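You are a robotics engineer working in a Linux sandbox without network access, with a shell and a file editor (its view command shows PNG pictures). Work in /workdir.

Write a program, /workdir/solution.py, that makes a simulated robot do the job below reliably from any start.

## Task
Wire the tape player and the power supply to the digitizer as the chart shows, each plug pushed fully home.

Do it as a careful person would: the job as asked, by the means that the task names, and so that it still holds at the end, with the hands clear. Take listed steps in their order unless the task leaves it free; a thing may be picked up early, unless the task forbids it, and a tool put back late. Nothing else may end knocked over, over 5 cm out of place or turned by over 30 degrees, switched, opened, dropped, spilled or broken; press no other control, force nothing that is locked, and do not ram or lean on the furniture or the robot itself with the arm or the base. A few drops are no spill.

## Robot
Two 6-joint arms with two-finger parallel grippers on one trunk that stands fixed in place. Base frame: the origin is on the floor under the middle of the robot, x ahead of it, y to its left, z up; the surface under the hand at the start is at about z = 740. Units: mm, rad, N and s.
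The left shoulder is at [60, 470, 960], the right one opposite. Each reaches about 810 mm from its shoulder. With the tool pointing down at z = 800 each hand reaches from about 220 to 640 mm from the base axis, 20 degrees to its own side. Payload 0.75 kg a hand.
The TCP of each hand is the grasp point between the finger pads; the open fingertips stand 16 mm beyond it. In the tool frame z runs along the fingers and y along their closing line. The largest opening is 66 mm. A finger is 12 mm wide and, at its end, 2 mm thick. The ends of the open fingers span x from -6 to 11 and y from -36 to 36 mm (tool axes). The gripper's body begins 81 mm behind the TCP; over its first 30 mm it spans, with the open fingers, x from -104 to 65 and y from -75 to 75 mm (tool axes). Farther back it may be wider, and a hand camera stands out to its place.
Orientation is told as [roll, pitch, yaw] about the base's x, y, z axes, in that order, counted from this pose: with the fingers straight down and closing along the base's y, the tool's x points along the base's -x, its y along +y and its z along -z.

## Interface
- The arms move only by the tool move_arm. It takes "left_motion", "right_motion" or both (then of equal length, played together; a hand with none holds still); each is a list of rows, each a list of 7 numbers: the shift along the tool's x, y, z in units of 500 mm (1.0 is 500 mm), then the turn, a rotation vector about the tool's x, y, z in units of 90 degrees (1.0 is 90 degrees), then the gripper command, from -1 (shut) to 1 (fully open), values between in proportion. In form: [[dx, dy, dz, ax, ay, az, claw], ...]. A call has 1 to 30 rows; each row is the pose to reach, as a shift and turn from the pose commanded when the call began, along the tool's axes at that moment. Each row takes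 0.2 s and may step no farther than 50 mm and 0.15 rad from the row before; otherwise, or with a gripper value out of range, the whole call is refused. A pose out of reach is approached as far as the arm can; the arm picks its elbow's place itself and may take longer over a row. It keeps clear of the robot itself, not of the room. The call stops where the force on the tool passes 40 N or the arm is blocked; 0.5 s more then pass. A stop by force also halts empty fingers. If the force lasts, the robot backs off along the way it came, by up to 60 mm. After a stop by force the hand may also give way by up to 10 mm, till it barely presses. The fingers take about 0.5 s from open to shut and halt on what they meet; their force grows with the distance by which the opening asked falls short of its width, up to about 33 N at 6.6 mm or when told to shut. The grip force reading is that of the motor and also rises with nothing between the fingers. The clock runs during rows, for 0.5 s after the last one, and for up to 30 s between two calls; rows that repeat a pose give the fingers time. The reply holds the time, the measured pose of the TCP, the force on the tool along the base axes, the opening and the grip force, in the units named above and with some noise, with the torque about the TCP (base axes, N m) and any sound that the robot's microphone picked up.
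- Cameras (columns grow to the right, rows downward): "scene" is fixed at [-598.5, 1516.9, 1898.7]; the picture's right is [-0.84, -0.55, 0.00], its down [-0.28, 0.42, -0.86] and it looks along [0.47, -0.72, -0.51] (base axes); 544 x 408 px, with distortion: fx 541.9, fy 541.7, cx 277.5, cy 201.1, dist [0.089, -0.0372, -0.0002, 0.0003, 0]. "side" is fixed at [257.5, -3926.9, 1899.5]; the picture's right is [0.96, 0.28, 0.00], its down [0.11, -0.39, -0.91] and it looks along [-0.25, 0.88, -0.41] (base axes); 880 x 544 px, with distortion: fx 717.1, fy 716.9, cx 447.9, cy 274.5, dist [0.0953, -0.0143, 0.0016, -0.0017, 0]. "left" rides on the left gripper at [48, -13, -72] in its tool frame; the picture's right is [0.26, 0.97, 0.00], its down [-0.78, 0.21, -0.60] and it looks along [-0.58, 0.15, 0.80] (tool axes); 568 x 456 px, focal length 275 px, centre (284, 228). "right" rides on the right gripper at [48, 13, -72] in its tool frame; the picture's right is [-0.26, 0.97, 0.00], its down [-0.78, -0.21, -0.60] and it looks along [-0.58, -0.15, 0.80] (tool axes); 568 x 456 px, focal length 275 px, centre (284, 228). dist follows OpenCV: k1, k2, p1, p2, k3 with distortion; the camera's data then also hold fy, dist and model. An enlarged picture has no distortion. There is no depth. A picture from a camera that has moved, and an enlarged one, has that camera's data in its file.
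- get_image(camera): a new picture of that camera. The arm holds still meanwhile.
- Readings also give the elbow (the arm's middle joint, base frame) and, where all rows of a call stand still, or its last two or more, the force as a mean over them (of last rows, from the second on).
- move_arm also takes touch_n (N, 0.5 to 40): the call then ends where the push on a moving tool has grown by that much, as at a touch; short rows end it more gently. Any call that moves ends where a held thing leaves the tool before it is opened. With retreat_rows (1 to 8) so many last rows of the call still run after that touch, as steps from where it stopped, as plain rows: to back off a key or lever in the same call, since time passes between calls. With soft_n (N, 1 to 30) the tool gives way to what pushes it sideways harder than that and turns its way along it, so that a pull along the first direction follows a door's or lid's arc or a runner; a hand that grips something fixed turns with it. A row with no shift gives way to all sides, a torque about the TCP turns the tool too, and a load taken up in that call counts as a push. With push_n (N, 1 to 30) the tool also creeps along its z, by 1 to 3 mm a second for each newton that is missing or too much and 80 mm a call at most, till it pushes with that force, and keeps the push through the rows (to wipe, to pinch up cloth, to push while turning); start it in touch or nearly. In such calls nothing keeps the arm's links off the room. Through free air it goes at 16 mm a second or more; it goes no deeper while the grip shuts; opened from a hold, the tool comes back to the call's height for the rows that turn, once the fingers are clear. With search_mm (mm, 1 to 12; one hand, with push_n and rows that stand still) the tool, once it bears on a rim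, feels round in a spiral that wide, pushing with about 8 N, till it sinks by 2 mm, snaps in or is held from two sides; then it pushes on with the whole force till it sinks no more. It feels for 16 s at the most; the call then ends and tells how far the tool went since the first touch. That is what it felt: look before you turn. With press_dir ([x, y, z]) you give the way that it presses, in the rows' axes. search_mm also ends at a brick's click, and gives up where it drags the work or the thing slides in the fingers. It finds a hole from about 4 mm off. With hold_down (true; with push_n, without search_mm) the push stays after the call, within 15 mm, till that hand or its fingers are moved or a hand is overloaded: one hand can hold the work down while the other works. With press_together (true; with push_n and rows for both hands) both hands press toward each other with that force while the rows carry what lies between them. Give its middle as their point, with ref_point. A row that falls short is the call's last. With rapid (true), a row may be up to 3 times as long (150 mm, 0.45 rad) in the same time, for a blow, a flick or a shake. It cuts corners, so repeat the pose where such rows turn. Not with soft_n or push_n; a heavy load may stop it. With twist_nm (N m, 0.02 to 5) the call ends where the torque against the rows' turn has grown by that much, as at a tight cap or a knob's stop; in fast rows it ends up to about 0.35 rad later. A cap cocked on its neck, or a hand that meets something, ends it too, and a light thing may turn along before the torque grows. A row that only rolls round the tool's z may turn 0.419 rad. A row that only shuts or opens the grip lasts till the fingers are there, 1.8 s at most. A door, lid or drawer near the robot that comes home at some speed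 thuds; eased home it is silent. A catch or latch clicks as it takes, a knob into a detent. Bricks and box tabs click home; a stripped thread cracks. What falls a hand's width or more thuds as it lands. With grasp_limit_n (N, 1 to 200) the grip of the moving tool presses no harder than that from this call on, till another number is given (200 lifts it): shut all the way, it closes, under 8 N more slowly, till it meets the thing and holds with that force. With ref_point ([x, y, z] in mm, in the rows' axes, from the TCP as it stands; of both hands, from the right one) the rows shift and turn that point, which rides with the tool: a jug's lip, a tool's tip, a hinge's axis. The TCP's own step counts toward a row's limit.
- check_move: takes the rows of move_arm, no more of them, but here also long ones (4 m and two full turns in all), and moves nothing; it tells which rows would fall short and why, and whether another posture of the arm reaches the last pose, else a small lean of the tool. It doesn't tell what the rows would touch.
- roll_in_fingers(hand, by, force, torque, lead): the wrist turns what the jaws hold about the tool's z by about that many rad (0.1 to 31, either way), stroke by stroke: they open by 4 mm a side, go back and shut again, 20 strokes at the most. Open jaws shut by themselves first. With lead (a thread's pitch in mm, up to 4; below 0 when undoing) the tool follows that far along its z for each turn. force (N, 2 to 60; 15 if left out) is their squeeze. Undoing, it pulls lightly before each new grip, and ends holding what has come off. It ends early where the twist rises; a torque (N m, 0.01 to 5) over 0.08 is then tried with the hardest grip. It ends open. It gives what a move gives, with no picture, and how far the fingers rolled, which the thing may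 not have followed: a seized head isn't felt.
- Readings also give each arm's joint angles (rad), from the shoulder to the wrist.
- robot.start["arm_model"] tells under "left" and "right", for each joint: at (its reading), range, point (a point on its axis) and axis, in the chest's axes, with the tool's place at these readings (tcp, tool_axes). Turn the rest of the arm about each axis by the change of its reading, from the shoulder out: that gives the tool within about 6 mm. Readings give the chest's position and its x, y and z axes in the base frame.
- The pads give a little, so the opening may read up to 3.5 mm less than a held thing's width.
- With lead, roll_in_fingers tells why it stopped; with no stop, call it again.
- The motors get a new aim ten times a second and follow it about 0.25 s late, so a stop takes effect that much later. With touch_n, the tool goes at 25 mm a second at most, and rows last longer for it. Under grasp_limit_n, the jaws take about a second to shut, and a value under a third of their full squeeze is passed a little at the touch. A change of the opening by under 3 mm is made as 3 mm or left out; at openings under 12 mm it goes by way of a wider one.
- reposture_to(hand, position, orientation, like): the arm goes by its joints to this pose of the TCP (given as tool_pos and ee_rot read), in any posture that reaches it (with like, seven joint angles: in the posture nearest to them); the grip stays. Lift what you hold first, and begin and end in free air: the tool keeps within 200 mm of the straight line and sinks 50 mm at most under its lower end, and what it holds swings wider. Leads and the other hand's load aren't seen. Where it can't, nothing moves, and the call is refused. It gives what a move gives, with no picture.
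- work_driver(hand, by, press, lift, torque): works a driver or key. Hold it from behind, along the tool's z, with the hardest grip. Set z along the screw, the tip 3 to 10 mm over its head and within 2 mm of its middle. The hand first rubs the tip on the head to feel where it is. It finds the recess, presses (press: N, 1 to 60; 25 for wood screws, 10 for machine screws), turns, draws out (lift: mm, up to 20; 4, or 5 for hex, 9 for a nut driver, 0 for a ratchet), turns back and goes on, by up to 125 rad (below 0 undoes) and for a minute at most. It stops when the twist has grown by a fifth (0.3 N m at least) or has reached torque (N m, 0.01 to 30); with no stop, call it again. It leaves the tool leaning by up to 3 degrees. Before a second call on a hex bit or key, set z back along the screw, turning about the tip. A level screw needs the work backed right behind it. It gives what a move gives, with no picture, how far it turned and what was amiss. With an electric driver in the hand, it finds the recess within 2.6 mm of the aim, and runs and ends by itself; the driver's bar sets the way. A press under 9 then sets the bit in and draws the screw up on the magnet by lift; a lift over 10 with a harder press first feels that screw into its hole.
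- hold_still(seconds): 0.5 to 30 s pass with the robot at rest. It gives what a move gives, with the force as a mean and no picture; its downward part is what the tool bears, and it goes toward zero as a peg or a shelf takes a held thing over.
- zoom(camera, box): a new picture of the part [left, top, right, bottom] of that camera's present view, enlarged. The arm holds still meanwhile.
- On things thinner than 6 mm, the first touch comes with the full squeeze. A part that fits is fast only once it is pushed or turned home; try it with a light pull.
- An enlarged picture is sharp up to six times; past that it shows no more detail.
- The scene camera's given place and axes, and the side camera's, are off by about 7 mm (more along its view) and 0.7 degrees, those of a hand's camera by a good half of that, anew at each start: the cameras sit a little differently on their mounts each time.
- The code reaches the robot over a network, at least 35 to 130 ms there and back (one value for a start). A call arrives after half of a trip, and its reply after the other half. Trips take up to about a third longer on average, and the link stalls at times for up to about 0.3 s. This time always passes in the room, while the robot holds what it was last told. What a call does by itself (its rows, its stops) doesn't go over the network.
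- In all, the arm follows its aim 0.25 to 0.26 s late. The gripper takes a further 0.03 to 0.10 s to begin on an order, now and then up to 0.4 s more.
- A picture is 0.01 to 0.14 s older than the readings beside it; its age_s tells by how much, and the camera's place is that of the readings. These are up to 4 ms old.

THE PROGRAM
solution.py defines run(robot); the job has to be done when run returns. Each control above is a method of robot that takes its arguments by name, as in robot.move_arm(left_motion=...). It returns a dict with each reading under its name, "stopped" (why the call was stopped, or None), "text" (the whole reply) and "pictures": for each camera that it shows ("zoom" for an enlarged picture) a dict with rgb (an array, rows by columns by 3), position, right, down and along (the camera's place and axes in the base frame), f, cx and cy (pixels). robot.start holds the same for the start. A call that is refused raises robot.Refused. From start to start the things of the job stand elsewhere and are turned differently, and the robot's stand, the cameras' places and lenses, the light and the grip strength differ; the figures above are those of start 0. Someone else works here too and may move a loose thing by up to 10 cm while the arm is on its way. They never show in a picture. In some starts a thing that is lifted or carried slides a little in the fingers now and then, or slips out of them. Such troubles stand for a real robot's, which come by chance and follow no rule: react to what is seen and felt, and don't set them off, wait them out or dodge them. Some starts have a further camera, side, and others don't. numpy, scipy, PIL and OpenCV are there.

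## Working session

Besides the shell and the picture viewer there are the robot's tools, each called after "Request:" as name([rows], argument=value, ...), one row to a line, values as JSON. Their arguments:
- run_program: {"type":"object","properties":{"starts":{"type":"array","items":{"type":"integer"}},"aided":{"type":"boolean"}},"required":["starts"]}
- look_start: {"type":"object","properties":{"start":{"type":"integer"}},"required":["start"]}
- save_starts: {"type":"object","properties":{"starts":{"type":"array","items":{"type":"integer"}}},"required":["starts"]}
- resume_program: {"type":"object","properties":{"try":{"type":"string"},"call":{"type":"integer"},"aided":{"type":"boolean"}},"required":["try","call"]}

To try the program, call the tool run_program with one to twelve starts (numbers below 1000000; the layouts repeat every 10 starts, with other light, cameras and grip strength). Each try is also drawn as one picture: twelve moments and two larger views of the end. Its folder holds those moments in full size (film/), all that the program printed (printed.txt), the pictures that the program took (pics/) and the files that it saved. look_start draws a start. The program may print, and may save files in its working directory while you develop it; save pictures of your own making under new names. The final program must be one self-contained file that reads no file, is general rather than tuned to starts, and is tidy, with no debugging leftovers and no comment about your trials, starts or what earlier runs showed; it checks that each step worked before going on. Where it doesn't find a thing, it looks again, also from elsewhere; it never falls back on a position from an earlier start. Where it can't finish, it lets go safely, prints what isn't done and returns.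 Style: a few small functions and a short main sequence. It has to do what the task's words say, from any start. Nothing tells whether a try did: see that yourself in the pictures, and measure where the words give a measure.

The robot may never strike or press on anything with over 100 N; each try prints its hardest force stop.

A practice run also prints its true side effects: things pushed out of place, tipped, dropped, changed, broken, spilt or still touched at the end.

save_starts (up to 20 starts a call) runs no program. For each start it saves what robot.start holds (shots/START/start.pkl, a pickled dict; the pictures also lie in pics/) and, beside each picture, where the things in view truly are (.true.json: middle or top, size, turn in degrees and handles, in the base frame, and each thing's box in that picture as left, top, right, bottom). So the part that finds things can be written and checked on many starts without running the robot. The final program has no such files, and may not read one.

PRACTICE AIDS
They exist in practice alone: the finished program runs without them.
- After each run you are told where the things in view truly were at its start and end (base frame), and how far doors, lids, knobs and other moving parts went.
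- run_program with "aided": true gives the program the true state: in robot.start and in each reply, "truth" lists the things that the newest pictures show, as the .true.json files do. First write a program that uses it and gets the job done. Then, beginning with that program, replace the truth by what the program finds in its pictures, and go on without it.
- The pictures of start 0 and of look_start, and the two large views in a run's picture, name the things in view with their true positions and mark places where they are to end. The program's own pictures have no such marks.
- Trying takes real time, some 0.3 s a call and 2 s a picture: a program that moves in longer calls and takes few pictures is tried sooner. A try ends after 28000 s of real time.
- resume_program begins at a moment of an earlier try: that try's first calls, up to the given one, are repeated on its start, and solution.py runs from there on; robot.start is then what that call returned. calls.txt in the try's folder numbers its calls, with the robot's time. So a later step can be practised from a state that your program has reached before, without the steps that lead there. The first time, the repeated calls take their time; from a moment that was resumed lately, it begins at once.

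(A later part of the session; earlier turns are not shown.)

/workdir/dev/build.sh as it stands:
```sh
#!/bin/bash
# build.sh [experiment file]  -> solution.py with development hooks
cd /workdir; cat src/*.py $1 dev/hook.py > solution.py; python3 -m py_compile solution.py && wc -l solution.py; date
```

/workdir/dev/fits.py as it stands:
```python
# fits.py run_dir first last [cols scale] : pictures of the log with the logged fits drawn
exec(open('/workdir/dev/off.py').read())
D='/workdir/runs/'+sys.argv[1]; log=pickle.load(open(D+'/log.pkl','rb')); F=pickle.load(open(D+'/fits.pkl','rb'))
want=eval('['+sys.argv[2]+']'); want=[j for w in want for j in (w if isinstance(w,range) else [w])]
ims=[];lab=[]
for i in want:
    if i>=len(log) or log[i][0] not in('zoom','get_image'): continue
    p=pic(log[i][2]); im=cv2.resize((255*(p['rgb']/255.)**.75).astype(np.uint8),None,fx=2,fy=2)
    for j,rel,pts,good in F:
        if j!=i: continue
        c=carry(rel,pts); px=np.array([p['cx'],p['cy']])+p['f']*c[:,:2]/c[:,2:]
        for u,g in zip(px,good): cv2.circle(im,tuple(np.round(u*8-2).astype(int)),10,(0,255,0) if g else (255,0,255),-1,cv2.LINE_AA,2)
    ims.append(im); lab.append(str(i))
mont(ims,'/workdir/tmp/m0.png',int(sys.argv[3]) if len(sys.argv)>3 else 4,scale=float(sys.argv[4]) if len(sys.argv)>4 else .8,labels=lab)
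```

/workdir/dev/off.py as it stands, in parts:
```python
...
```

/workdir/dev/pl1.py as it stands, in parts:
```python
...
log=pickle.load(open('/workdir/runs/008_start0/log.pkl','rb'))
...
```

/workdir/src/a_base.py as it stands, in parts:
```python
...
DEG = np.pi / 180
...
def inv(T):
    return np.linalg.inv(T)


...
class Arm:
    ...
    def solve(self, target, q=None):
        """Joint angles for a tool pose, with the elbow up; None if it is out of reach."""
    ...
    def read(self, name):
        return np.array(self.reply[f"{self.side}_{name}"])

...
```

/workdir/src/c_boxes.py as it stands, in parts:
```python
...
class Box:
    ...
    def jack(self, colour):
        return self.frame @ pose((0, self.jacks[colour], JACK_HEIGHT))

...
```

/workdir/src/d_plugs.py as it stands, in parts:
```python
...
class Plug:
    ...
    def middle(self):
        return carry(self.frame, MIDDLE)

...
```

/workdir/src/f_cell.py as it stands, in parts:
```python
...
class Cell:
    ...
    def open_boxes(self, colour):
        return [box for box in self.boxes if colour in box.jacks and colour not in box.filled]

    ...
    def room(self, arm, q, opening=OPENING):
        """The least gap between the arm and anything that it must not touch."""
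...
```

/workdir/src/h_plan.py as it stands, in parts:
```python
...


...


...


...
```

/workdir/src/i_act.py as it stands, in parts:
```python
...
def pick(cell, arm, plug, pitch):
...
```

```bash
        T = aimed(arm, middle, rng.uniform(200, 330), yaw, rng.uniform(0, 55) * DEG, rng.uniform(-35, 35) * DEG)
        faces = -unit(carry(inv(box.jack("white")), (T @ arm.mount)[:3, 3]))[0] > .55
        q = arm.solve(T) if faces and T[2, 3] > cell.table + 140 else None
        if cell.strain(arm, q, gap=35) < 2.5:
            to_jack = inv(box.jack("white")) @ T
            J = np.hstack([adjoint(to_jack) @ arm.chain(q)[2], adjoint(to_jack @ arm.mount), np.eye(6)[:, [0, 1, 5]]])
            options.append((q, J / spread(.6, .2)[:, None]))
    info, chosen = np.diag(np.r_[ARM_PLAY, 20, 20, .1] ** -2), []
    while options and len(chosen) < count:
        q, J = options.pop(np.argmax([np.linalg.slogdet(info + J.T @ J)[1] for _, J in options]))
        info += J.T @ J
        chosen.append(q)
    return sorted(chosen, key=lambda q: q[5])


def calibrate_arms(cell):
    """Learn each arm's joint offsets and camera mount from its views of the two larger boxes."""
    wanted, views = [cell.player, cell.digitizer], []
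    for arm in cell.arms:
        cell.use(arm)
        for q in calibration_poses(cell, arm, 8):
            cell.travel(arm, q)
            views += [arm.look(), arm.look((142, 0, 426, 228))]
    sightings = [item for view in views for item in spot_by_jacks(view, wanted, cell.table).items()]
    cell.table, misses = calibrate(cell.arms, sightings, cell.table)
    fits = [(box, Fit(view, box.outline, box.frame, spread(3, 1), 4)) for view in views for box in wanted]
    sightings = [(box, fit) for box, fit in fits if fit.count > 50 and fit.quality > .6]
    cell.table, misses = calibrate(cell.arms, sightings, cell.table)
    note("calibration", len(sightings), np.median(misses), misses.max(), cell.table)


def locate(cell, box):
    """Find a box at or near its last frame, from one side after another."""
    last = box.frame
    for aside, turn in ((0, 0), (-90, 20), (90, -20), (-180, -15), (180, 15)):
        box.frame = last @ pose((0, aside, 0))
        point, yaw = carry(box.frame, np.array([0, 0, JACK_HEIGHT])), heading(last[:3, 0]) + turn * DEG
        if box.find_in(cell.face(point, 280, yaw, 25 * DEG).look_at(point, 1.3)):
            return
    box.frame = last
    raise Trouble(f"the {box.name} was not found")
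EOF
cat > src/g_survey.py <<'EOF'


# ---------------------------------------------------------------- finding the plugs

def nearness(points, others, width):
    """From 1 down to 0 as points and others lie farther apart on the table."""
    offsets = np.reshape(points, (-1, 1, 3)) - np.reshape(others, (1, -1, 3))
    return np.exp(-(offsets[..., :2] ** 2).sum(axis=2) / width ** 2)


def wonder_about(cell, places, width):
    """Mark the table round these places as worth a look."""
    outside = cell.gaps(cell.places + 40 * UP) > 10
    cell.interest = np.maximum(cell.interest, nearness(cell.places, places, width).max(axis=1) * outside)


def wonder_about_all(cell):
    ends = [carry(box.frame, np.array([-140, y, 0])) for box, y in ((cell.player, 200), (cell.supply, 0))]
    wonder_about(cell, np.linspace(*ends, 20), 170)


def forget(cell, plug):
    cell.plugs.remove(plug)
    wonder_about(cell, plug.middle(), 90)


def observe(cell, view):
    """Bring what is known of the loose plugs and the cables up to date with a view."""
    plan = Plan(view, cell.table, cell.boxes)
    seen, covered = plan.sees(cell.places, 22), plan.sees(cell.places, 8)
    cell.clutter[covered] = plan.at(plan.clutter, cell.places[:, None] + patch(*[range(-9, 10, 3)] * 2))[covered]
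    for colour in plan.colours:
        wanted = len(cell.open_boxes(colour))
        found = list(plan.plugs(colour))[:wanted]
        known = [plug for plug in cell.plugs if plug.colour == colour]
        for i, plug in enumerate(known[::-1]):
            if any(np.linalg.norm(plug.middle() - new.middle()) < 30 for new in found):
                cell.plugs.remove(plug)
            elif plan.sees(plug.middle()[None], 28)[0]:
                forget(cell, plug)
        cell.plugs += found
        for plug in [plug for plug in cell.plugs if plug.colour == colour][::-1][wanted:]:
            cell.plugs.remove(plug)
        if found: note("saw", colour, [(p.middle(), heading(p.frame[:3, 0]) / DEG, p.crowding) for p in found])
    cell.interest[seen] *= .1
    return plan


def survey(cell, rng):
    """Look at the table where it is most worth it, till every loose plug is known or all has been seen."""
    while len(cell.plugs) < len(cell.open_jacks()):
        worth = nearness(cell.places[::3], cell.places, 80) @ cell.interest ** 2
        if worth.max() < 2:
            return
        point = cell.places[::3][worth.argmax()]
        cell.interest *= 1 - .3 * nearness(cell.places, point, 120)[:, 0]
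        with contextlib.suppress(OutOfReach):
            arm = cell.face(point, 270, heading(cell.digitizer.frame[:3, 0]) + rng.uniform(-15, 15) * DEG, -8 * DEG)
            for part in LOWER_HALVES:
                observe(cell, arm.look(part))
EOF
cat > src/h_plan.py <<'EOF'


# ---------------------------------------------------------------- choosing what to do

PITCHES = np.array([24, 33, 42, 16, 50]) * DEG
PICK_ROLLS = np.array([0, 10, -10, 20, -20]) * DEG
JACK_ROLLS = np.array([0] + [sign * roll for roll in (10, 20, 30, 38, 44, 49, 54) for sign in (1, -1)]) * DEG
PICK_OPENING, RELEASE_OPENING = 24., 20.
PAD = np.array([3.5, 0, 10])


def rolled(frame, roll):
    return frame @ pose(turn=(roll, 0, 0))


def hold(pitch, roll=0., spare=1.):
    """A plug's frame in the tool's, when gripped with the fingertips that much over the table."""
    z = 16 * np.cos(pitch) + 8.3 * np.sin(pitch) + (8.5 * np.sin(abs(roll)) + spare - PLUG_RADIUS) / np.cos(roll)
    return inv(hand((3.2 / np.cos(pitch) - z * np.tan(pitch) - 17, 0, z), 0, pitch))


def cheapest(options):
    """The option whose first item is least, or None if that is infinite."""
    best = min(options, key=lambda option: option[0], default=(np.inf,))
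    return best if best[0] < np.inf else None


def best_roll(cell, arm, rolls, weight, tool, opening):
    """Cost, roll and posture for the best of these rolls; tool(roll) gives the tool's pose."""
    options = []
    for roll in rolls:
        if all(cost > abs(roll) * weight for cost, _, _ in options):
            q = arm.solve(tool(roll))
            options.append((cell.strain(arm, q, opening) + abs(roll) * weight, roll, q))
    return cheapest(options)


def way_to_pick(cell, arm, plug, pitch):
    """The best way to grip a lying plug: cost, roll, posture and the plug's frame in the tool's."""
    spare = 4. if plug.crowding > .05 else 1.
    rolls = PICK_ROLLS[:1] if spare > 1 else PICK_ROLLS
    way = best_roll(cell, arm, rolls, 6, lambda roll: rolled(plug.frame, roll) @ inv(hold(pitch, roll, spare)), PICK_OPENING)
    return way and (*way, hold(pitch, way[1], spare))


def way_to_insert(cell, arm, box, colour, held):
    """The best way to bring a held plug home in a jack: cost, roll and posture."""
    return best_roll(cell, arm, JACK_ROLLS, 2, lambda roll: rolled(box.jack(colour), roll) @ inv(held), RELEASE_OPENING)


def ways_to_insert(cell, box, colour):
    ways = {(arm, pitch): way_to_insert(cell, arm, box, colour, hold(pitch)) for arm in cell.arms for pitch in PITCHES}
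    return {key: way for key, way in ways.items() if way}


def jacks_due(cell):
    """The ways into each open jack, but for those whose plug would stand in the way of another."""
    ways = {jack: ways_to_insert(cell, *jack) for jack in cell.open_jacks()}

    def hinders(box, colour):
        others = [ways[box, other] for other in box.jacks if other != colour and ways.get((box, other))]
        box.filled.add(colour)
        hindered = any(all(cell.room(arm, way[2], RELEASE_OPENING) < 4 for (arm, _), way in other.items()) for other in others)
        box.filled.remove(colour)
        return hindered
    return {jack: way for jack, way in ways.items() if not hinders(*jack)} or ways


def swing(arm, a, b):
    """How far the hand turns about the vertical between two postures."""
    return abs((b - a)[[0, 5]] @ arm.axes[[0, 5], 2])


def jobs(cell, plug, due):
    """Each way to grip a plug: cost, arm, pitch, and the box that it can then go to, if any."""
    for arm, pitch in itertools.product(cell.arms, PITCHES):
        pick = way_to_pick(cell, arm, plug, pitch)
        if not pick:
            continue
        cost = .6 * pick[0] + abs(pitch - PITCHES[0]) * 3
        boxes = [box for box in cell.open_boxes(plug.colour) if (box, plug.colour) in due]
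        for box in boxes:
            way = due[box, plug.colour].get((arm, pitch))
            if way and swing(arm, pick[2], way[2]) < 220 * DEG:
                far = np.linalg.norm(box.jack(plug.colour)[:3, 3] - plug.middle()) / 200
                yield cost + way[0] + far + swing(arm, pick[2], way[2]) / 3, arm, pitch, box
        if boxes:
            yield cost + 12, arm, pitch, None


def choose_job(cell, due):
    """The easiest next job: cost, arm, pitch, box and plug. Plugs before open jacks go first."""
    fronts = [carry(box.jack(colour), np.array([-80, 0, 0])) for box, colour in cell.open_jacks()]
    options = []
    for plug in cell.plugs:
        failed = nearness(plug.middle(), cell.failures, 15).sum()
        extra = 4 * failed + 3 * (plug.crowding > .05) + 10 * plug.crowding - 2 * nearness(plug.middle(), fronts, 110).max()
        if failed < 1.5:
            options += [(cost + extra, *job, plug) for cost, *job in jobs(cell, plug, due)]
    return cheapest(options)


def open_places(cell, colour, start):
    """Places to lay a lead's end, best first: free ones before its open jack, with no pull on its other end."""
    points = cell.places * (1, 1, 0) + (cell.table + PLUG_RADIUS) * UP
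    fronts = [carry(box.jack(colour), np.array([-170, 0, 0])) for box in cell.open_boxes(colour)]
    costs = -3 * nearness(points, fronts, 250).max(axis=1) + nearness(points, points, 30) @ cell.clutter * 3
    costs += 4 * (1 - ramp(cell.gaps(points + 40 * UP), 40, 110)) + np.linalg.norm(points - start, axis=1) / 400
    costs += 10 * nearness(points, start, 60)[:, 0]
    for box in cell.boxes:
        if colour in box.filled:
            spans = np.linalg.norm(np.vstack([points, start]) - box.jack(colour)[:3, 3], axis=1)
            costs[spans[:-1] > max(spans[-1] - 30, 230)] = np.inf
    order = np.argsort(costs)[:150]
    return points[order[costs[order] < np.inf]]
EOF
cat > src/i_act.py <<'EOF'


# ---------------------------------------------------------------- handling the plugs

HOME_GAP = 1.2
FORCES = (0, 6, 9, 11, 13, 15, 17, 19, 22)
AIMS = [(0, 0), (0, 1.2), (0, -1.2), (1.2, 0), (-1.2, 0), (0, 2.2), (0, -2.2)]


def descend(cell, arm, q):
    """Bring the open fingers from above down to a grip's posture."""
    target = arm.tool_at(q)
    upward = pose(-14 * target[:3, 2] * (0, 0, 1) / abs(target[2, 2]))
    arm.glide(upward @ target)
    arm.settle(upward @ target, PAD, np.array([1.5, 1.5, 3]), 3)
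    miss = arm.settle(target, PAD, np.array([1.5, 1.5, .7]), 4)
    note("descended", miss, carry(arm.tool(), PAD) - carry(target, PAD))
    if miss > 4:
        raise Trouble("the fingers did not get down")


def measure(view, plug, held, play):
    """The frame of the held plug in the tool's, from a view."""
    clear = view.finger_free([np.sign(view.arm.mount[1, 3])], .2)
    fit = plug.fit_in(view, view.tool() @ held, play, clear)
    note("held", view.width, fit.count, fit.quality, twist(inv(view.tool() @ held) @ fit.pose()) / spread(1, 1), fit=fit, quiet=fit.quality > .6 and play[0] < 1)
    if not 9.5 < view.width < 13.3 or fit.quality < .35:
        raise Trouble(f"the {plug.colour} plug is not held well")
    return view.arm.mount @ fit.relative


def look_in_hand(arm, plug, held):
    view = arm.look_at(carry(arm.tool() @ held, MIDDLE), 2.5)
    return measure(view, plug, held, spread((2, .7, 1.5), (.5, 4, 1.5)))


def pick(cell, arm, plug, pitch):
    """Grip a lying plug after a close look at it, and lift it. Gives its frame in the tool's."""
    arm.opening = 40
    cell.travel(cell.use(arm), cell.above(arm, way_to_pick(cell, arm, plug, pitch)[2], 125))
    observe(cell, arm.look_at(plug.middle(), 1.7))
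    near = [new for new in cell.plugs if new.colour == plug.colour and np.linalg.norm(new.middle() - plug.middle()) < 20]
    way = near and near[0] is not plug and way_to_pick(cell, arm, near[0], pitch)
    if not way:
        cell.failures.append(plug.middle())
        raise Trouble(f"the {plug.colour} plug does not lie as it did")
    _, roll, q, held = way
    cell.failures.append(near[0].middle())
    for other in [other for other in cell.plugs if other.colour == plug.colour]:
        forget(cell, other)
    arm.opening = PICK_OPENING
    descend(cell, arm, q)
    arm.grip(0)
    arm.glide(pose(35 * UP - 20 * near[0].frame[:3, 0]) @ arm.tool())
    held = look_in_hand(arm, plug, held)
    cell.failures.pop()
    return held


def let_go(arm):
    """Take the load off the arm, open the fingers and draw them back."""
    arm.glide(arm.tool())
    arm.grip(RELEASE_OPENING)
    arm.glide(moved(arm.tool(), (0, 0, -35, 0, 0, 0)))


def lay_down(cell, arm, plug, held, due):
    """Lay the held plug where an arm can take it to its jack."""
    now = arm.tool() @ held
    for place, turn in itertools.product(open_places(cell, plug.colour, now[:3, 3])[::4], (0, 45, -45, 90, -90)):
        plug.frame = level(place, heading(now[:3, 0]) + turn * DEG) @ pose(-MIDDLE)
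        q = arm.solve(raised(plug.frame, 2) @ inv(held), arm.joints())
        if cell.strain(arm, q, PICK_OPENING) < 2 and any(job[0] < 8 for job in jobs(cell, plug, due)):
            note("laying down", place, turn)
            cell.travel(arm, cell.above(arm, q, 50))
            arm.glide(arm.tool_at(q))
            let_go(arm)
            wonder_about(cell, place, 90)
            return
    raise Trouble(f"there is no place for the {plug.colour} plug")


def approach(cell, arm, plug, held, box):
    """Carry the held plug to over its jack and find both anew. Gives its hold and the roll to insert with."""
    for _ in range(3):
        way = way_to_insert(cell, arm, box, plug.colour, held)
        if not way:
            return held, None
        planned = box.jack(plug.colour)
        over = arm.solve(pose(-50 * planned[:3, 0]) @ arm.tool_at(way[2]), way[2])
        cell.travel(arm, cell.above(arm, way[2] if over is None else over, TRAVEL_HEIGHT))
        held = look_in_hand(arm, plug, held)
        if not box.find_in(arm.look_at(planned[:3, 3], 1.2).hide([carry(arm.tool() @ held, plug.hull())])):
            raise Lost(box)
        if np.linalg.norm((box.jack(plug.colour) - planned)[:3, 3]) < 15:
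            break
    way = way_to_insert(cell, arm, box, plug.colour, held)
    return held, way and way[1]


def push_home(arm, plug, held, box, roll):
    """Line the held plug up with its jack by eye, then push a little harder each time till it is home."""
    jack, aims, forces = box.jack(plug.colour), iter(AIMS), iter(FORCES)
    aim, tip = next(aims), np.array([plug.pin, 0, 0])

    def tool_for(depth):
        return rolled(jack @ pose((depth - plug.pin, *aim)), roll) @ inv(held)
    for _ in range(40):
        view = arm.look_at(carry(arm.tool() @ held, tip * 0), 1.9)
        held = measure(view, plug, held, spread((.7, .3, .5), (.2, 1, .5)))
        view.hide([carry(view.tool() @ held, plug.hull())] + box.plug_bodies())
        fit = box.fit_jack(view, plug.colour, jack, spread((2, 1.5, .7), (.2, .2, .7)))
        depth, *offset = carry(inv(fit.pose()) @ view.tool() @ held, tip)
        note("tip", np.r_[depth, offset], "jack", fit.count, fit.quality, (twist(inv(jack) @ fit.pose()) / spread(1, 1))[[0, 1, 2, 5]], "F", arm.read("force") @ jack[:3, :3], arm.reply.get("sound") or "", arm.reply["stopped"] or "", fit=fit)
        if fit.quality < .4:
            raise Lost(box)
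        jack, miss = fit.pose(), np.linalg.norm(np.subtract(offset, aim))
        box.place_by_jack(plug.colour, jack)
        if depth > plug.pin - HOME_GAP:
            return
        if depth > 2:
            force = next(forces, None)
            if force is None:
                break
            note("push", force)
            arm.glide(pose(jack[:3, 0] * (plug.pin - depth)) @ arm.tool(), stride=4, force=jack[:3, 0] * (force + .01))
        elif depth > -1.3:
            aim = next(aims, (0, 0))
            arm.glide(tool_for(-6), stride=4)
        elif miss > 1.1 or depth < -5:
            arm.settle(tool_for(-3.3), carry(held, tip), .7, 5)
        else:
            arm.glide(tool_for(5), stride=4, force=jack[:3, 0] * 2)
    raise Trouble(f"the {plug.colour} plug did not go home in the {box.name}")


def insert(cell, arm, plug, held, box, roll):
    before = rolled(box.jack(plug.colour), roll) @ pose((-plug.pin - 12, 0, 0)) @ inv(held)
    arm.glide(pose(25 * UP - 12 * box.frame[:3, 0]) @ before, stride=25)
    arm.glide(before)
    push_home(arm, plug, held, box, roll)
    let_go(arm)
    box.filled.add(plug.colour)


def gap_at(cell, box, colour):
    """How far the plug in a jack stands out from home, as seen from above; None if there is none."""
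    for turn in (0, 30, -30):
        point = box.jack(colour)[:3, 3]
        view = cell.face(point, 200, heading(box.frame[:3, 0]) + turn * DEG, 12 * DEG).look_at(point, 2)
        jack = box.fit_jack(view, colour, box.jack(colour), spread((3, 3, 1), (.3, .3, 1)))
        if jack.quality < .5:
            locate(cell, box)
            continue
        fit = Plug(colour, None, False).fit_in(view, jack.pose() @ pose((-3, 0, 0)), spread((3, .4, .4), (1, 2, 2)))
        note("gap", box.name, colour, jack.count, jack.quality, fit.count, fit.quality, twist(inv(jack.pose()) @ fit.pose()) / spread(1, 1), fit=fit)
        if fit.quality > .5:
            return -(inv(jack.pose()) @ fit.pose())[0, 3]
    return None


def pull_clear(cell, colour):
    raise Trouble("pull_clear")


def do_job(cell, due, arm, pitch, box, plug):
    note("JOB", plug.colour, plug.middle(), arm.side, pitch / DEG, box and box.name)
    held, roll = pick(cell, arm, plug, pitch), None
    if box:
        held, roll = approach(cell, arm, plug, held, box)
    if roll is None:
        lay_down(cell, arm, plug, held, due)
    else:
        note("roll", roll / DEG)
        insert(cell, arm, plug, held, box, roll)
        gap_at(cell, box, plug.colour)
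EOF
cat > src/z_main.py <<'EOF'


# ---------------------------------------------------------------- the job

def recover(cell):
    """Open the hands where they are and lift them clear."""
    for arm in cell.arms:
        if arm.opening < OPENING:
            with contextlib.suppress(Trouble):
                let_go(arm)


def run(robot):
    cell, rng = Cell(robot), np.random.default_rng(0)
    for arm in cell.arms:
        cell.park(arm)
    spot_boxes(cell)
    calibrate_arms(cell)
    cell.supply.frame = cell.digitizer.frame @ pose((0, -240, 0))
    locate(cell, cell.supply)
    wonder_about_all(cell)
    troubles = 0
    while cell.open_jacks() and troubles < 4:
        try:
            survey(cell, rng)
            due = jacks_due(cell)
            job = choose_job(cell, due)
            if not job:
                wonder_about_all(cell)
                raise Trouble("no job")
            do_job(cell, due, *job[1:])
        except Trouble as trouble:
            note("TROUBLE", trouble)
            troubles += 1
            recover(cell)
    for arm in cell.arms:
        cell.park(arm)
    print("open:", [(box.name, colour) for box, colour in cell.open_jacks()], "troubles", troubles)
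EOF
python3 - <<'EOF'
p='/workdir/src/a_base.py'; s=open(p).read()
s=s.replace("import itertools\n","import contextlib\nimport itertools\n").replace('''    """A step did not work and has to be done over."""
''','''    """A step did not work and has to be done over."""


class OutOfReach(Trouble):
    """No arm gets there."""


class Lost(Trouble):
    """A box, given as the argument, is not where it was."""
''').replace('raise Trouble(f"the {self.side} arm can\'t reach")','raise OutOfReach(f"the {self.side} arm can\'t reach")')
open(p,'w').write(s)
p='/workdir/src/f_cell.py'; s=open(p).read()
s=s.replace('raise Trouble("no arm can look there")','raise OutOfReach("no arm can look there")'); open(p,'w').write(s)
EOF
cat > dev/hook.py <<'EOF'


# ======== development hooks
import pickle as _pickle, traceback as _tb, zlib as _zlib, time as _time
np.set_printoptions(precision=1, suppress=True, linewidth=220, legacy="1.25")
_LOG, _FITS, _NOTES, _CELLS = [], [], [], []


def note(*a, fit=None, quiet=False):
    def f(x):
        if isinstance(x, (float, np.floating)): return round(float(x), 2)
        if isinstance(x, (list, tuple)): return type(x)(f(y) for y in x)
        return x
    if fit is not None and fit.count: _FITS.append((len(_LOG) - 1, fit.relative, fit.points, fit.good))
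    if not quiet: _NOTES.append(" ".join([f"[{len(_LOG) - 1}]"] + [" ".join(str(f(x)).replace("array", "").split()) for x in a]))


class _Spy:
    def __init__(self, robot):
        self._r, self.start, self.Refused = robot, robot.start, robot.Refused
        _LOG.append(("start", {}, robot.start))

    def __getattr__(self, name):
        def call(**k):
            o = getattr(self._r, name)(**k)
            c = _CELLS[-1] if _CELLS else None
            kept = dict(o, pictures={n: dict(p, rgb=cv2.imencode(".jpg", p["rgb"][..., ::-1], [cv2.IMWRITE_JPEG_QUALITY, 97, cv2.IMWRITE_JPEG_SAMPLING_FACTOR, cv2.IMWRITE_JPEG_SAMPLING_FACTOR_444])[1]) for n, p in (o.get("pictures") or {}).items()})
            _LOG.append((name, k, kept, c and dict(arms=[(a.offset.copy(), a.mount.copy(), a.aim.copy()) for a in c.arms], table=c.table, stand=c.arms[0].stand.copy(), boxes=[None if b.frame is None else b.frame.copy() for b in c.boxes], filled=[set(b.filled) for b in c.boxes], plugs=[(p.colour, p.frame, p.crowding) for p in c.plugs])))
            if o.get("stopped") or o.get("sound"): note("!!", name, o.get("stopped"), o.get("sound"))
            return o
        return call


_cell_init = Cell.__init__
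def _init(self, robot):
    _cell_init(self, robot); _CELLS.append(self)
Cell.__init__ = _init
_run = run


def run(robot):
    try:
        _run(_Spy(robot))
    except Exception:
        _NOTES.append(_tb.format_exc()); raise
    finally:
        _pickle.dump(_LOG, open("log.pkl", "wb")); _pickle.dump(_FITS, open("fits.pkl", "wb"))
        open("notes.txt", "w").write("\n".join(_NOTES) + f"\ncpu {_time.process_time():.0f} s, {sum(e[0] in ('zoom', 'get_image') for e in _LOG)} pictures\n")
EOF
python3 - <<'EOF'
p='/workdir/dev/off.py'; s=open(p).read()
s=s.replace("from mont import mont","from mont import mont\ndef note(*a,**k):\n    if VERB: print(*a)\nVERB=False\ndef pic(o):\n    p=dict(list(o['pictures'].values())[0])\n    if p['rgb'].ndim<3: p['rgb']=np.ascontiguousarray(cv2.imdecode(p['rgb'],1)[...,::-1])\n    return p")
s=s.replace("View(a,list(o['pictures'].values())[0])","View(a,pic(o))")
s+='''
def at(D,i,log=None):
    "cell as it was at call i, and the view of that call"
    log=log or pickle.load(open(D+'/log.pkl','rb')); cell=Cell(types.SimpleNamespace(start=log[0][2])); st=log[i][3]
    for a,(o,m,aim) in zip(cell.arms,st['arms']): a.offset,a.mount,a.stand,a.aim=o,m,st['stand'],aim; a.reply=[e[2] for e in log[:i+1] if 'left_tool_pos' in e[2]][-1]
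    for b,f,fl in zip(cell.boxes,st['boxes'],st['filled']): b.frame,b.filled=f,set(fl)
    cell.table=st['table']
    for c,f,cr in st['plugs']: cell.plugs.append(Plug(c,f)); cell.plugs[-1].crowding=cr
    return cell,(View(cell.arms[log[i][1]['camera']=='right'],pic(log[i][2])) if log[i][0] in('zoom','get_image') else None)
'''
open(p,'w').write(s)
p='/workdir/dev/fits.py'; s=open(p).read()
s=s.replace("p=list(log[i][2]['pictures'].values())[0]","p=pic(log[i][2])").replace("D=sys.argv[1];","D='/workdir/runs/'+sys.argv[1];"); open(p,'w').write(s)
EOF
cat > dev/pl1.py <<'EOF'
exec(open('/workdir/dev/off.py').read())
L=pickle.load(open('/workdir/tmp/layouts.pkl','rb'))
log=pickle.load(open('/workdir/runs/008_start0/log.pkl','rb'))
for s,T in L.items():
    cell=Cell(types.SimpleNamespace(start=log[0][2]))
    for b in cell.boxes:
        t=[t for t in T if t['name']==b.name][0]; b.frame=level((*t['centre'][:2],740),(t['yaw']+90)*DEG)@pose((-b.depth/2,0,0))
    for t in T:
        if t['name'].endswith('plug'):
            c=t['name'].split()[0]; lead=[u for u in T if u['name']==c+' lead'][0]; d=level((0,0,0),t['yaw']*DEG)[:3,1]; d=d*np.sign(d@(np.array(t['centre'])-lead['centre']))
            cell.plugs.append(Plug(c,level((*t['centre'][:2],746.5),heading(d))@pose((12,0,0))))
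    out=[]; t0=time.time()
    while cell.plugs:
        due=jacks_due(cell); job=choose_job(cell,due)
        if not job: out.append('STUCK '+str([(p.colour,p.middle().round()) for p in cell.plugs])); break
        cost,arm,pitch,box,plug=job; pk=way_to_pick(cell,arm,plug,pitch)
        if box is None:
            out.append(f'{plug.colour[0]}>lay {arm.side[0]}'); box=cell.open_boxes(plug.colour)[0]; out.append(str({(a.side[0],round(p/DEG)):(round(w[0],1),round(w[1]/DEG)) for (a,p),w in due[box,plug.colour].items()}))
        else: out.append(f'{plug.colour[0]}>{box.name[0]} {arm.side[0]}{pitch/DEG:.0f}/{pk[1]/DEG:.0f}/{due[box,plug.colour][arm,pitch][1]/DEG:.0f}({cost:.1f})')
        box.filled.add(plug.colour); cell.plugs.remove(plug)
    print(s,'  '.join(out),'%.0fs'%(time.time()-t0))
EOF
python3 dev/pl1.py
```

```text
0 r>d r24/0/0(-0.3)  y>d l24/0/0(0.1)  w>d r24/0/0(0.6)  b>p r24/10/-10(0.6)  w>t l24/0/0(1.8)  b>d r16/-10/0(2.1)  r>t l24/0/10(2.3)  y>t l24/-20/0(3.3) 2s
1 r>t l24/0/10(-0.2)  b>p r24/0/-10(-0.1)  w>d r24/10/0(-0.1)  y>d r24/0/0(0.0)  b>d r24/0/-10(0.8)  w>t l24/0/0(2.0)  r>d r24/0/0(2.6)  STUCK [('yellow', array([456., 220., 746.]))] 2s
2 r>d r24/-10/0(0.4)  y>d l33/-10/0(1.8)  w>t l33/0/0(3.4)  w>d l33/0/-10(3.5)  r>t l42/-10/0(5.4)  y>lay r  {('l', 33): (np.float64(2.3), 0), ('l', 42): (np.float64(1.6), 0), ('l', 50): (np.float64(2.1), 30), ('r', 24): (np.float64(3.4), 30), ('r', 33): (np.float64(2.9), 44), ('r', 42): (np.float64(3.1), 44)}  b>lay r  {('l', 42): (np.float64(4.7), -20), ('l', 50): (np.float64(4.3), -10), ('r', 24): (np.float64(0.1), 0), ('r', 33): (np.float64(0.1), 0), ('r', 42): (np.float64(0.1), 0), ('r', 16): (np.float64(0.3), 0), ('r', 50): (np.float64(0.1), 0)}  STUCK [('black', array([532., -58., 746.]))] 3s
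3 b>p r24/-10/0(-0.1)  r>d l33/0/0(2.0)  y>d l24/0/-10(2.3)  w>d l33/0/0(2.6)  r>t l42/-10/0(5.0)  b>d l42/0/-10(5.0)  w>t l42/0/0(5.5)  y>t l42/-20/0(6.6) 3s
4 r>d r24/-10/0(0.4)  y>d l33/10/0(1.8)  w>d l42/0/0(3.9)  w>t l42/0/0(5.0)  r>t l42/0/0(5.3)  y>t l42/-20/0(6.2)  b>lay r  {('l', 42): (np.float64(5.0), -30), ('l', 50): (np.float64(4.5), -20), ('r', 24): (np.float64(0.1), 0), ('r', 33): (np.float64(0.1), 0), ('r', 42): (np.float64(0.1), 0), ('r', 16): (np.float64(0.4), 0), ('r', 50): (np.float64(0.1), 0)}  STUCK [('black', array([575.,  15., 746.]))] 3s
5 y>t l24/0/0(1.3)  w>t l24/0/0(2.1)  r>t l24/-10/0(2.8)  r>d l42/0/0(3.8)  w>d l42/0/0(5.9)  b>d l42/20/-20(6.1)  STUCK [('yellow', array([718., 236., 746.])), ('black', array([593.,  80., 746.]))] 2s
6 b>p r24/0/0(-0.9)  r>d r24/10/0(0.1)  y>d r24/0/0(0.5)  y>t l24/-10/0(1.3)  r>t l24/0/10(2.2)  w>d r16/0/0(2.5)  w>t l24/-10/10(3.6)  STUCK [('black', array([460., 142., 746.]))] 2s
7 r>d r24/0/0(-0.4)  b>d r24/0/0(0.7)  r>t l24/0/10(1.6)  w>t l24/0/10(1.7)  y>t l16/20/0(2.0)  w>d r24/0/0(2.1)  b>p r24/0/-20(2.2)  y>d l24/-10/-10(4.2) 2sTraceback (most recent call last):
  File "/workdir/dev/pl1.py", line 18, in <module>
    out.append(f'{plug.colour[0]}>lay {arm.side[0]}'); box=cell.open_boxes(plug.colour)[0]; out.append(str({(a.side[0],round(p/DEG)):(round(w[0],1),round(w[1]/DEG)) for (a,p),w in due[box,plug.colour].items()}))
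                                                                                                                                                                                    ~~~^^^^^^^^^^^^^^^^^
KeyError: (<__main__.Box object at 0x7fb456593750>, 'white')
```

```bash
cd /workdir && python3 - <<'EOF'
p='src/h_plan.py'; s=open(p).read()
s=s.replace('''                far = np.linalg.norm(box.jack(plug.colour)[:3, 3] - plug.middle()) / 200
                yield cost + way[0] + far + swing(arm, pick[2], way[2]) / 3, arm, pitch, box
''','''                yield cost + way[0] + swing(arm, pick[2], way[2]) / 2 + 6 * crosses(cell, plug, box), arm, pitch, box
''').replace('''def jobs(''','''def crosses(cell, plug, box):
    """Whether the lead would cross itself with this plug in this box."""
    jacks = [other.jack(plug.colour)[:3, 3] for other in (box, *cell.open_boxes(plug.colour))]
    ends = [other.middle() for other in cell.plugs if other.colour == plug.colour]
    return any((plug.middle() - end) @ (jacks[0] - jack) < 0 for end in ends for jack in jacks)


def jobs(''')
open(p,'w').write(s)
p='dev/pl1.py'; s=open(p).read()
s=s.replace("box=cell.open_boxes(plug.colour)[0]; out.append(str({(a.side[0],round(p/DEG)):(round(w[0],1),round(w[1]/DEG)) for (a,p),w in due[box,plug.colour].items()}))","box=[b for b in cell.open_boxes(plug.colour) if (b,plug.colour) in due][0]; out.append(box.name[0]+str([(a.side[0],round(p/DEG),round(float(w[0]),1),round(w[1]/DEG)) for (a,p),w in due[box,plug.colour].items()][:3]))")
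s=s.replace("for p in cell.plugs])); break","""for p in cell.plugs])); [print('   ',a.side,[(r,None if (q:=a.solve(rolled(p.frame,r*DEG)@inv(hold(pt*DEG,r*DEG)))) is None else (q[[1,2,4]].round(2).tolist(),round(cell.room(a,q,24)))) for r in (-30,-20,20,30)]) for p in cell.plugs for a in cell.arms[:1] for pt in (24,)]; break""")
open(p,'w').write(s)
EOF
python3 dev/pl1.py
```

```text
0 r>d r24/0/0(-0.9)  y>d l24/0/0(-0.2)  w>d r24/0/0(-0.0)  b>p r24/10/-10(0.4)  w>t l24/0/0(0.9)  r>t l24/0/10(1.3)  b>d r16/-10/0(1.3)  y>t l24/-20/0(2.6) 2s
    left [(-30, ([0.82, 1.49, 1.13], -5)), (-20, ([0.83, 1.41, 1.17], -5)), (20, ([1.13, 0.79, 1.76], -42)), (30, ([1.34, 0.4, 2.06], -45))]
1 y>d r24/0/0(-0.6)  b>p r24/0/-10(-0.6)  b>d r24/0/-10(-0.4)  r>t l24/0/10(-0.4)  w>d r24/10/0(-0.3)  w>t l24/0/0(1.2)  r>d r24/0/0(1.3)  STUCK [('yellow', array([456., 220., 746.]))] 2s
    left [(-30, ([1.16, 0.78, 0.57], 1)), (-20, None), (20, None), (30, None)]
2 r>d r24/-10/0(-0.1)  y>t l42/-10/0(2.6)  w>t l33/0/0(2.7)  w>d l33/0/-10(2.7)  r>t l42/-10/0(4.4)  y>lay r  d[('l', 24, 2.6, -30), ('l', 33, 0.7, 0), ('l', 42, 1.1, 10)]  b>lay r  d[('l', 42, 4.7, -20), ('l', 50, 4.3, -10), ('r', 24, 0.1, 0)]  STUCK [('black', array([532., -58., 746.]))] 3s
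3 b>p r24/-10/0(-0.5)  r>d l33/0/0(1.5)  y>d l24/0/-10(1.6)  w>d l33/0/0(2.3)  w>t l42/0/0(2.7)  b>d l42/0/-10(3.4)  r>t l42/-10/0(4.1)  y>t l42/-20/0(5.5) 3s
    left [(-30, ([1.09, 0.93, 0.57], 3)), (-20, ([1.24, 0.56, 0.93], 1)), (20, None), (30, None)]
4 r>d r24/-10/0(-0.0)  y>d l33/10/0(1.5)  w>d l42/0/0(3.1)  w>t l42/0/0(3.7)  r>t l42/0/0(4.2)  y>t l42/-20/0(5.0)  b>lay r  d[('l', 42, 5.0, -30), ('l', 50, 4.5, -20), ('r', 24, 0.1, 0)]  STUCK [('black', array([575.,  15., 746.]))] 3s
    left [(-30, ([1.11, 0.88, 0.53], 19)), (-20, ([1.27, 0.51, 0.9], 9)), (20, None), (30, None)]
    left [(-30, ([0.99, 1.13, 0.5], -5)), (-20, ([1.09, 0.87, 0.8], -6)), (20, None), (30, None)]
5 w>t l24/0/0(1.6)  r>t l24/-10/0(2.2)  w>d l42/0/0(3.0)  r>d l42/0/0(3.1)  y>d l42/10/0(3.7)  b>lay r  d[('l', 42, 3.6, -20), ('l', 50, 2.8, 0), ('r', 24, 0.1, 0)]  STUCK [('yellow', array([718., 236., 746.])), ('black', array([593.,  80., 746.]))] 2s
    left [(-30, ([0.9, 1.32, 1.12], -3)), (-20, ([0.93, 1.2, 1.2], -2)), (20, None), (30, None)]
6 b>p r24/0/0(-1.2)  y>d r24/0/0(-0.3)  r>d r24/10/0(-0.1)  y>t l24/-10/0(0.6)  r>t l24/0/10(1.3)  w>d r16/0/0(1.7)  w>t l24/-10/10(2.5)  STUCK [('black', array([460., 142., 746.]))] 2s
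7 r>d r24/0/0(-0.8)  b>p r24/0/-20(0.2)  b>d r24/0/0(0.2)  w>t l24/0/10(0.8)  r>t l24/0/10(1.0)  w>d r24/0/0(1.1)  y>t l24/-10/0(2.0)  y>d l24/20/-10(2.1) 2s
    left [(-30, None), (-20, None), (20, None), (30, None)]
8 b>d r24/0/0(-0.2)  r>d r24/-20/0(1.4)  y>d r42/0/0(7.9)  b>lay r  p[('r', 24, 0.7, -10), ('r', 33, 0.5, -10), ('r', 42, 0.8, -20)]  w>lay l  d[('r', 24, 0.1, 0), ('r', 33, 0.1, 0), ('r', 42, 0.1, 0)]  r>lay l  t[('r', 24, 5.6, 54), ('r', 16, 5.7, 49)]  w>lay r  t[('r', 24, 2.1, 38), ('r', 33, 2.3, 49), ('r', 42, 4.1, 54)]  STUCK [('yellow', array([ 324., -323.,  746.]))] 2s
9 w>d r24/0/0(-0.5)  w>t l24/0/10(0.1)  r>d r24/0/0(0.1)  y>d l24/0/-10(0.4)  b>p r24/10/-20(0.6)  r>t l24/0/10(0.8)  b>d r24/-10/0(1.1)  y>t l24/-10/0(2.5) 2s
```

```bash
cd /workdir
dev/build.sh
```

```text
1394 solution.py
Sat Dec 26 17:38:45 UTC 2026
```

Request:
run_program(starts=[0,9,3], aided=true)

```text
start 0: the program ran to its end; ended at 606 s after 355 calls; force stops 0; side effects: none; picture: runs/013_start0/film.png
truly, at the start (base frame, mm): yellow lead middle [413.0, 141.0, 743.0]; yellow plug middle [440.0, 354.0, 746.0], turned -7.0 degrees; yellow plug middle [384.0, -71.0, 746.0], turned 172.0 degrees; white lead middle [366.0, 146.0, 743.0]; white plug middle [393.0, 388.0, 746.0], turned -7.0 degrees; white plug middle [328.0, -94.0, 747.0], turned 173.0 degrees; red lead middle [339.0, 120.0, 743.0]; red plug middle [309.0, 402.0, 746.0], turned 11.0 degrees; red plug middle [369.0, -163.0, 746.0], turned 12.0 degrees; black lead middle [435.0, -137.0, 743.0]; black plug middle [423.0, 55.0, 746.0], turned -179.0 degrees; black plug middle [447.0, -328.0, 746.0], turned 174.0 degrees; digitizer middle [559.0, -66.0, 777.0], turned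 -88.0 degrees; power supply middle [576.0, -305.0, 777.0], turned -106.0 degrees
truly, at the end (base frame, mm): yellow lead middle [384.0, 99.0, 763.0]; yellow plug middle [497.0, 146.0, 785.0], turned -84.0 degrees; yellow plug middle [481.0, 9.0, 785.0], turned -93.0 degrees; white lead middle [362.0, 124.0, 752.0]; white plug middle [383.0, 353.0, 747.0], turned -19.0 degrees; white plug middle [481.0, -36.0, 785.0], turned -93.0 degrees; red lead middle [329.0, 64.0, 750.0]; red plug middle [486.0, 236.0, 785.0], turned 96.0 degrees; red plug middle [375.0, -173.0, 747.0], turned 85.0 degrees; black lead middle [402.0, -141.0, 757.0]; black plug middle [415.0, 40.0, 747.0], turned -18.0 degrees
open: [('tape player', 'white'), ('digitizer', 'red'), ('digitizer', 'black')] troubles 4

start 9: the program crashed; ended at 114 s after 68 calls; force stops 0; side effects: none; picture: runs/013_start9/film.png
truly, at the start (base frame, mm): yellow lead middle [418.0, 174.0, 743.0]; yellow plug middle [445.0, 386.0, 746.0], turned -5.0 degrees; yellow plug middle [389.0, -37.0, 746.0], turned 172.0 degrees; white lead middle [408.0, 19.0, 744.0]; white plug middle [361.0, 249.0, 746.0], turned 33.0 degrees; white plug middle [384.0, -222.0, 746.0], turned 175.0 degrees; red lead middle [320.0, 38.0, 743.0]; red plug middle [346.0, 321.0, 746.0], turned -2.0 degrees; red plug middle [293.0, -245.0, 746.0], turned -1.0 degrees; black lead middle [424.0, -126.0, 743.0]; black plug middle [459.0, 63.0, 746.0], turned 166.0 degrees; black plug middle [388.0, -314.0, 746.0], turned 161.0 degrees; power supply middle [544.0, -271.0, 777.0], turned -89.0 degrees; digitizer middle [595.0, -70.0, 777.0], turned -90.0 degrees; tape player middle [632.0, 264.0, 785.0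], turned -91.0 degrees
truly, at the end (base frame, mm): yellow lead middle [418.0, 174.0, 743.0]; yellow plug middle [445.0, 386.0, 746.0], turned -5.0 degrees; yellow plug middle [389.0, -37.0, 746.0], turned 172.0 degrees; white lead middle [408.0, 19.0, 744.0]; white plug middle [361.0, 249.0, 746.0], turned 33.0 degrees; white plug middle [384.0, -222.0, 746.0], turned 175.0 degrees; red lead middle [320.0, 38.0, 743.0]; red plug middle [346.0, 321.0, 746.0], turned -2.0 degrees; red plug middle [293.0, -245.0, 746.0], turned -1.0 degrees; black lead middle [424.0, -126.0, 743.0]; black plug middle [459.0, 63.0, 746.0], turned 166.0 degrees; black plug middle [388.0, -314.0, 746.0], turned 161.0 degrees; power supply middle [544.0, -271.0, 777.0], turned -89.0 degrees; digitizer middle [595.0, -70.0, 777.0], turned -90.0 degrees; wiring chart middle [825.0, -193.0, 882.0], turned -100.0 degrees
Traceback (most recent call last):
  File "solution.py", line 1389, in run
    _run(_Spy(robot))
    ~~~~^^^^^^^^^^^^^
  File "solution.py", line 1328, in run
    locate(cell, cell.supply)
    ~~~~~~^^^^^^^^^^^^^^^^^^^
  File "solution.py", line 951, in locate
    raise Trouble(f"the {box.name} was not found")
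<run_path>.Trouble: the power supply was not found

start 3: the program ran to its end; ended at 228 s after 129 calls; force stops 0; side effects: none; picture: runs/013_start3/film.png
truly, at the start (base frame, mm): yellow lead middle [551.0, 146.0, 746.0]; yellow plug middle [716.0, 274.0, 746.0], turned -48.0 degrees; yellow plug middle [353.0, 89.0, 748.0], turned 105.0 degrees; white lead middle [413.0, 109.0, 743.0]; white plug middle [624.0, 232.0, 747.0], turned -71.0 degrees; white plug middle [205.0, -19.0, 746.0], turned 123.0 degrees; red lead middle [469.0, 135.0, 744.0]; red plug middle [688.0, 314.0, 746.0], turned 131.0 degrees; red plug middle [274.0, -64.0, 746.0], turned -31.0 degrees; black lead middle [361.0, 22.0, 744.0]; black plug middle [451.0, 189.0, 746.0], turned 143.0 degrees; black plug middle [281.0, -151.0, 746.0], turned -27.0 degrees; digitizer middle [496.0, -163.0, 777.0], turned -130.0 degrees; power supply middle [326.0, -291.0, 777.0], turned -143.0 degrees; wiring chart middle [531.0, -434.0, 882.0], turned -140.0 degrees
truly, at the end (base frame, mm): yellow lead middle [551.0, 146.0, 746.0]; yellow plug middle [716.0, 274.0, 746.0], turned -48.0 degrees; yellow plug middle [353.0, 89.0, 748.0], turned 105.0 degrees; white lead middle [413.0, 109.0, 743.0]; white plug middle [624.0, 232.0, 747.0], turned -71.0 degrees; white plug middle [205.0, -19.0, 746.0], turned 123.0 degrees; red lead middle [469.0, 135.0, 744.0]; red plug middle [688.0, 314.0, 746.0], turned 131.0 degrees; red plug middle [274.0, -64.0, 746.0], turned -31.0 degrees; black lead middle [361.0, 22.0, 744.0]; black plug middle [451.0, 189.0, 746.0], turned 143.0 degrees; black plug middle [281.0, -151.0, 746.0], turned -27.0 degrees; power supply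 middle [326.0, -291.0, 777.0], turned -143.0 degrees; wiring chart middle [531.0, -434.0, 882.0], turned -140.0 degrees
open: [('tape player', 'red'), ('tape player', 'white'), ('tape player', 'yellow'), ('digitizer', 'yellow'), ('digitizer', 'white'), ('digitizer', 'red'), ('digitizer', 'black'), ('power supply', 'black')] troubles 4
```

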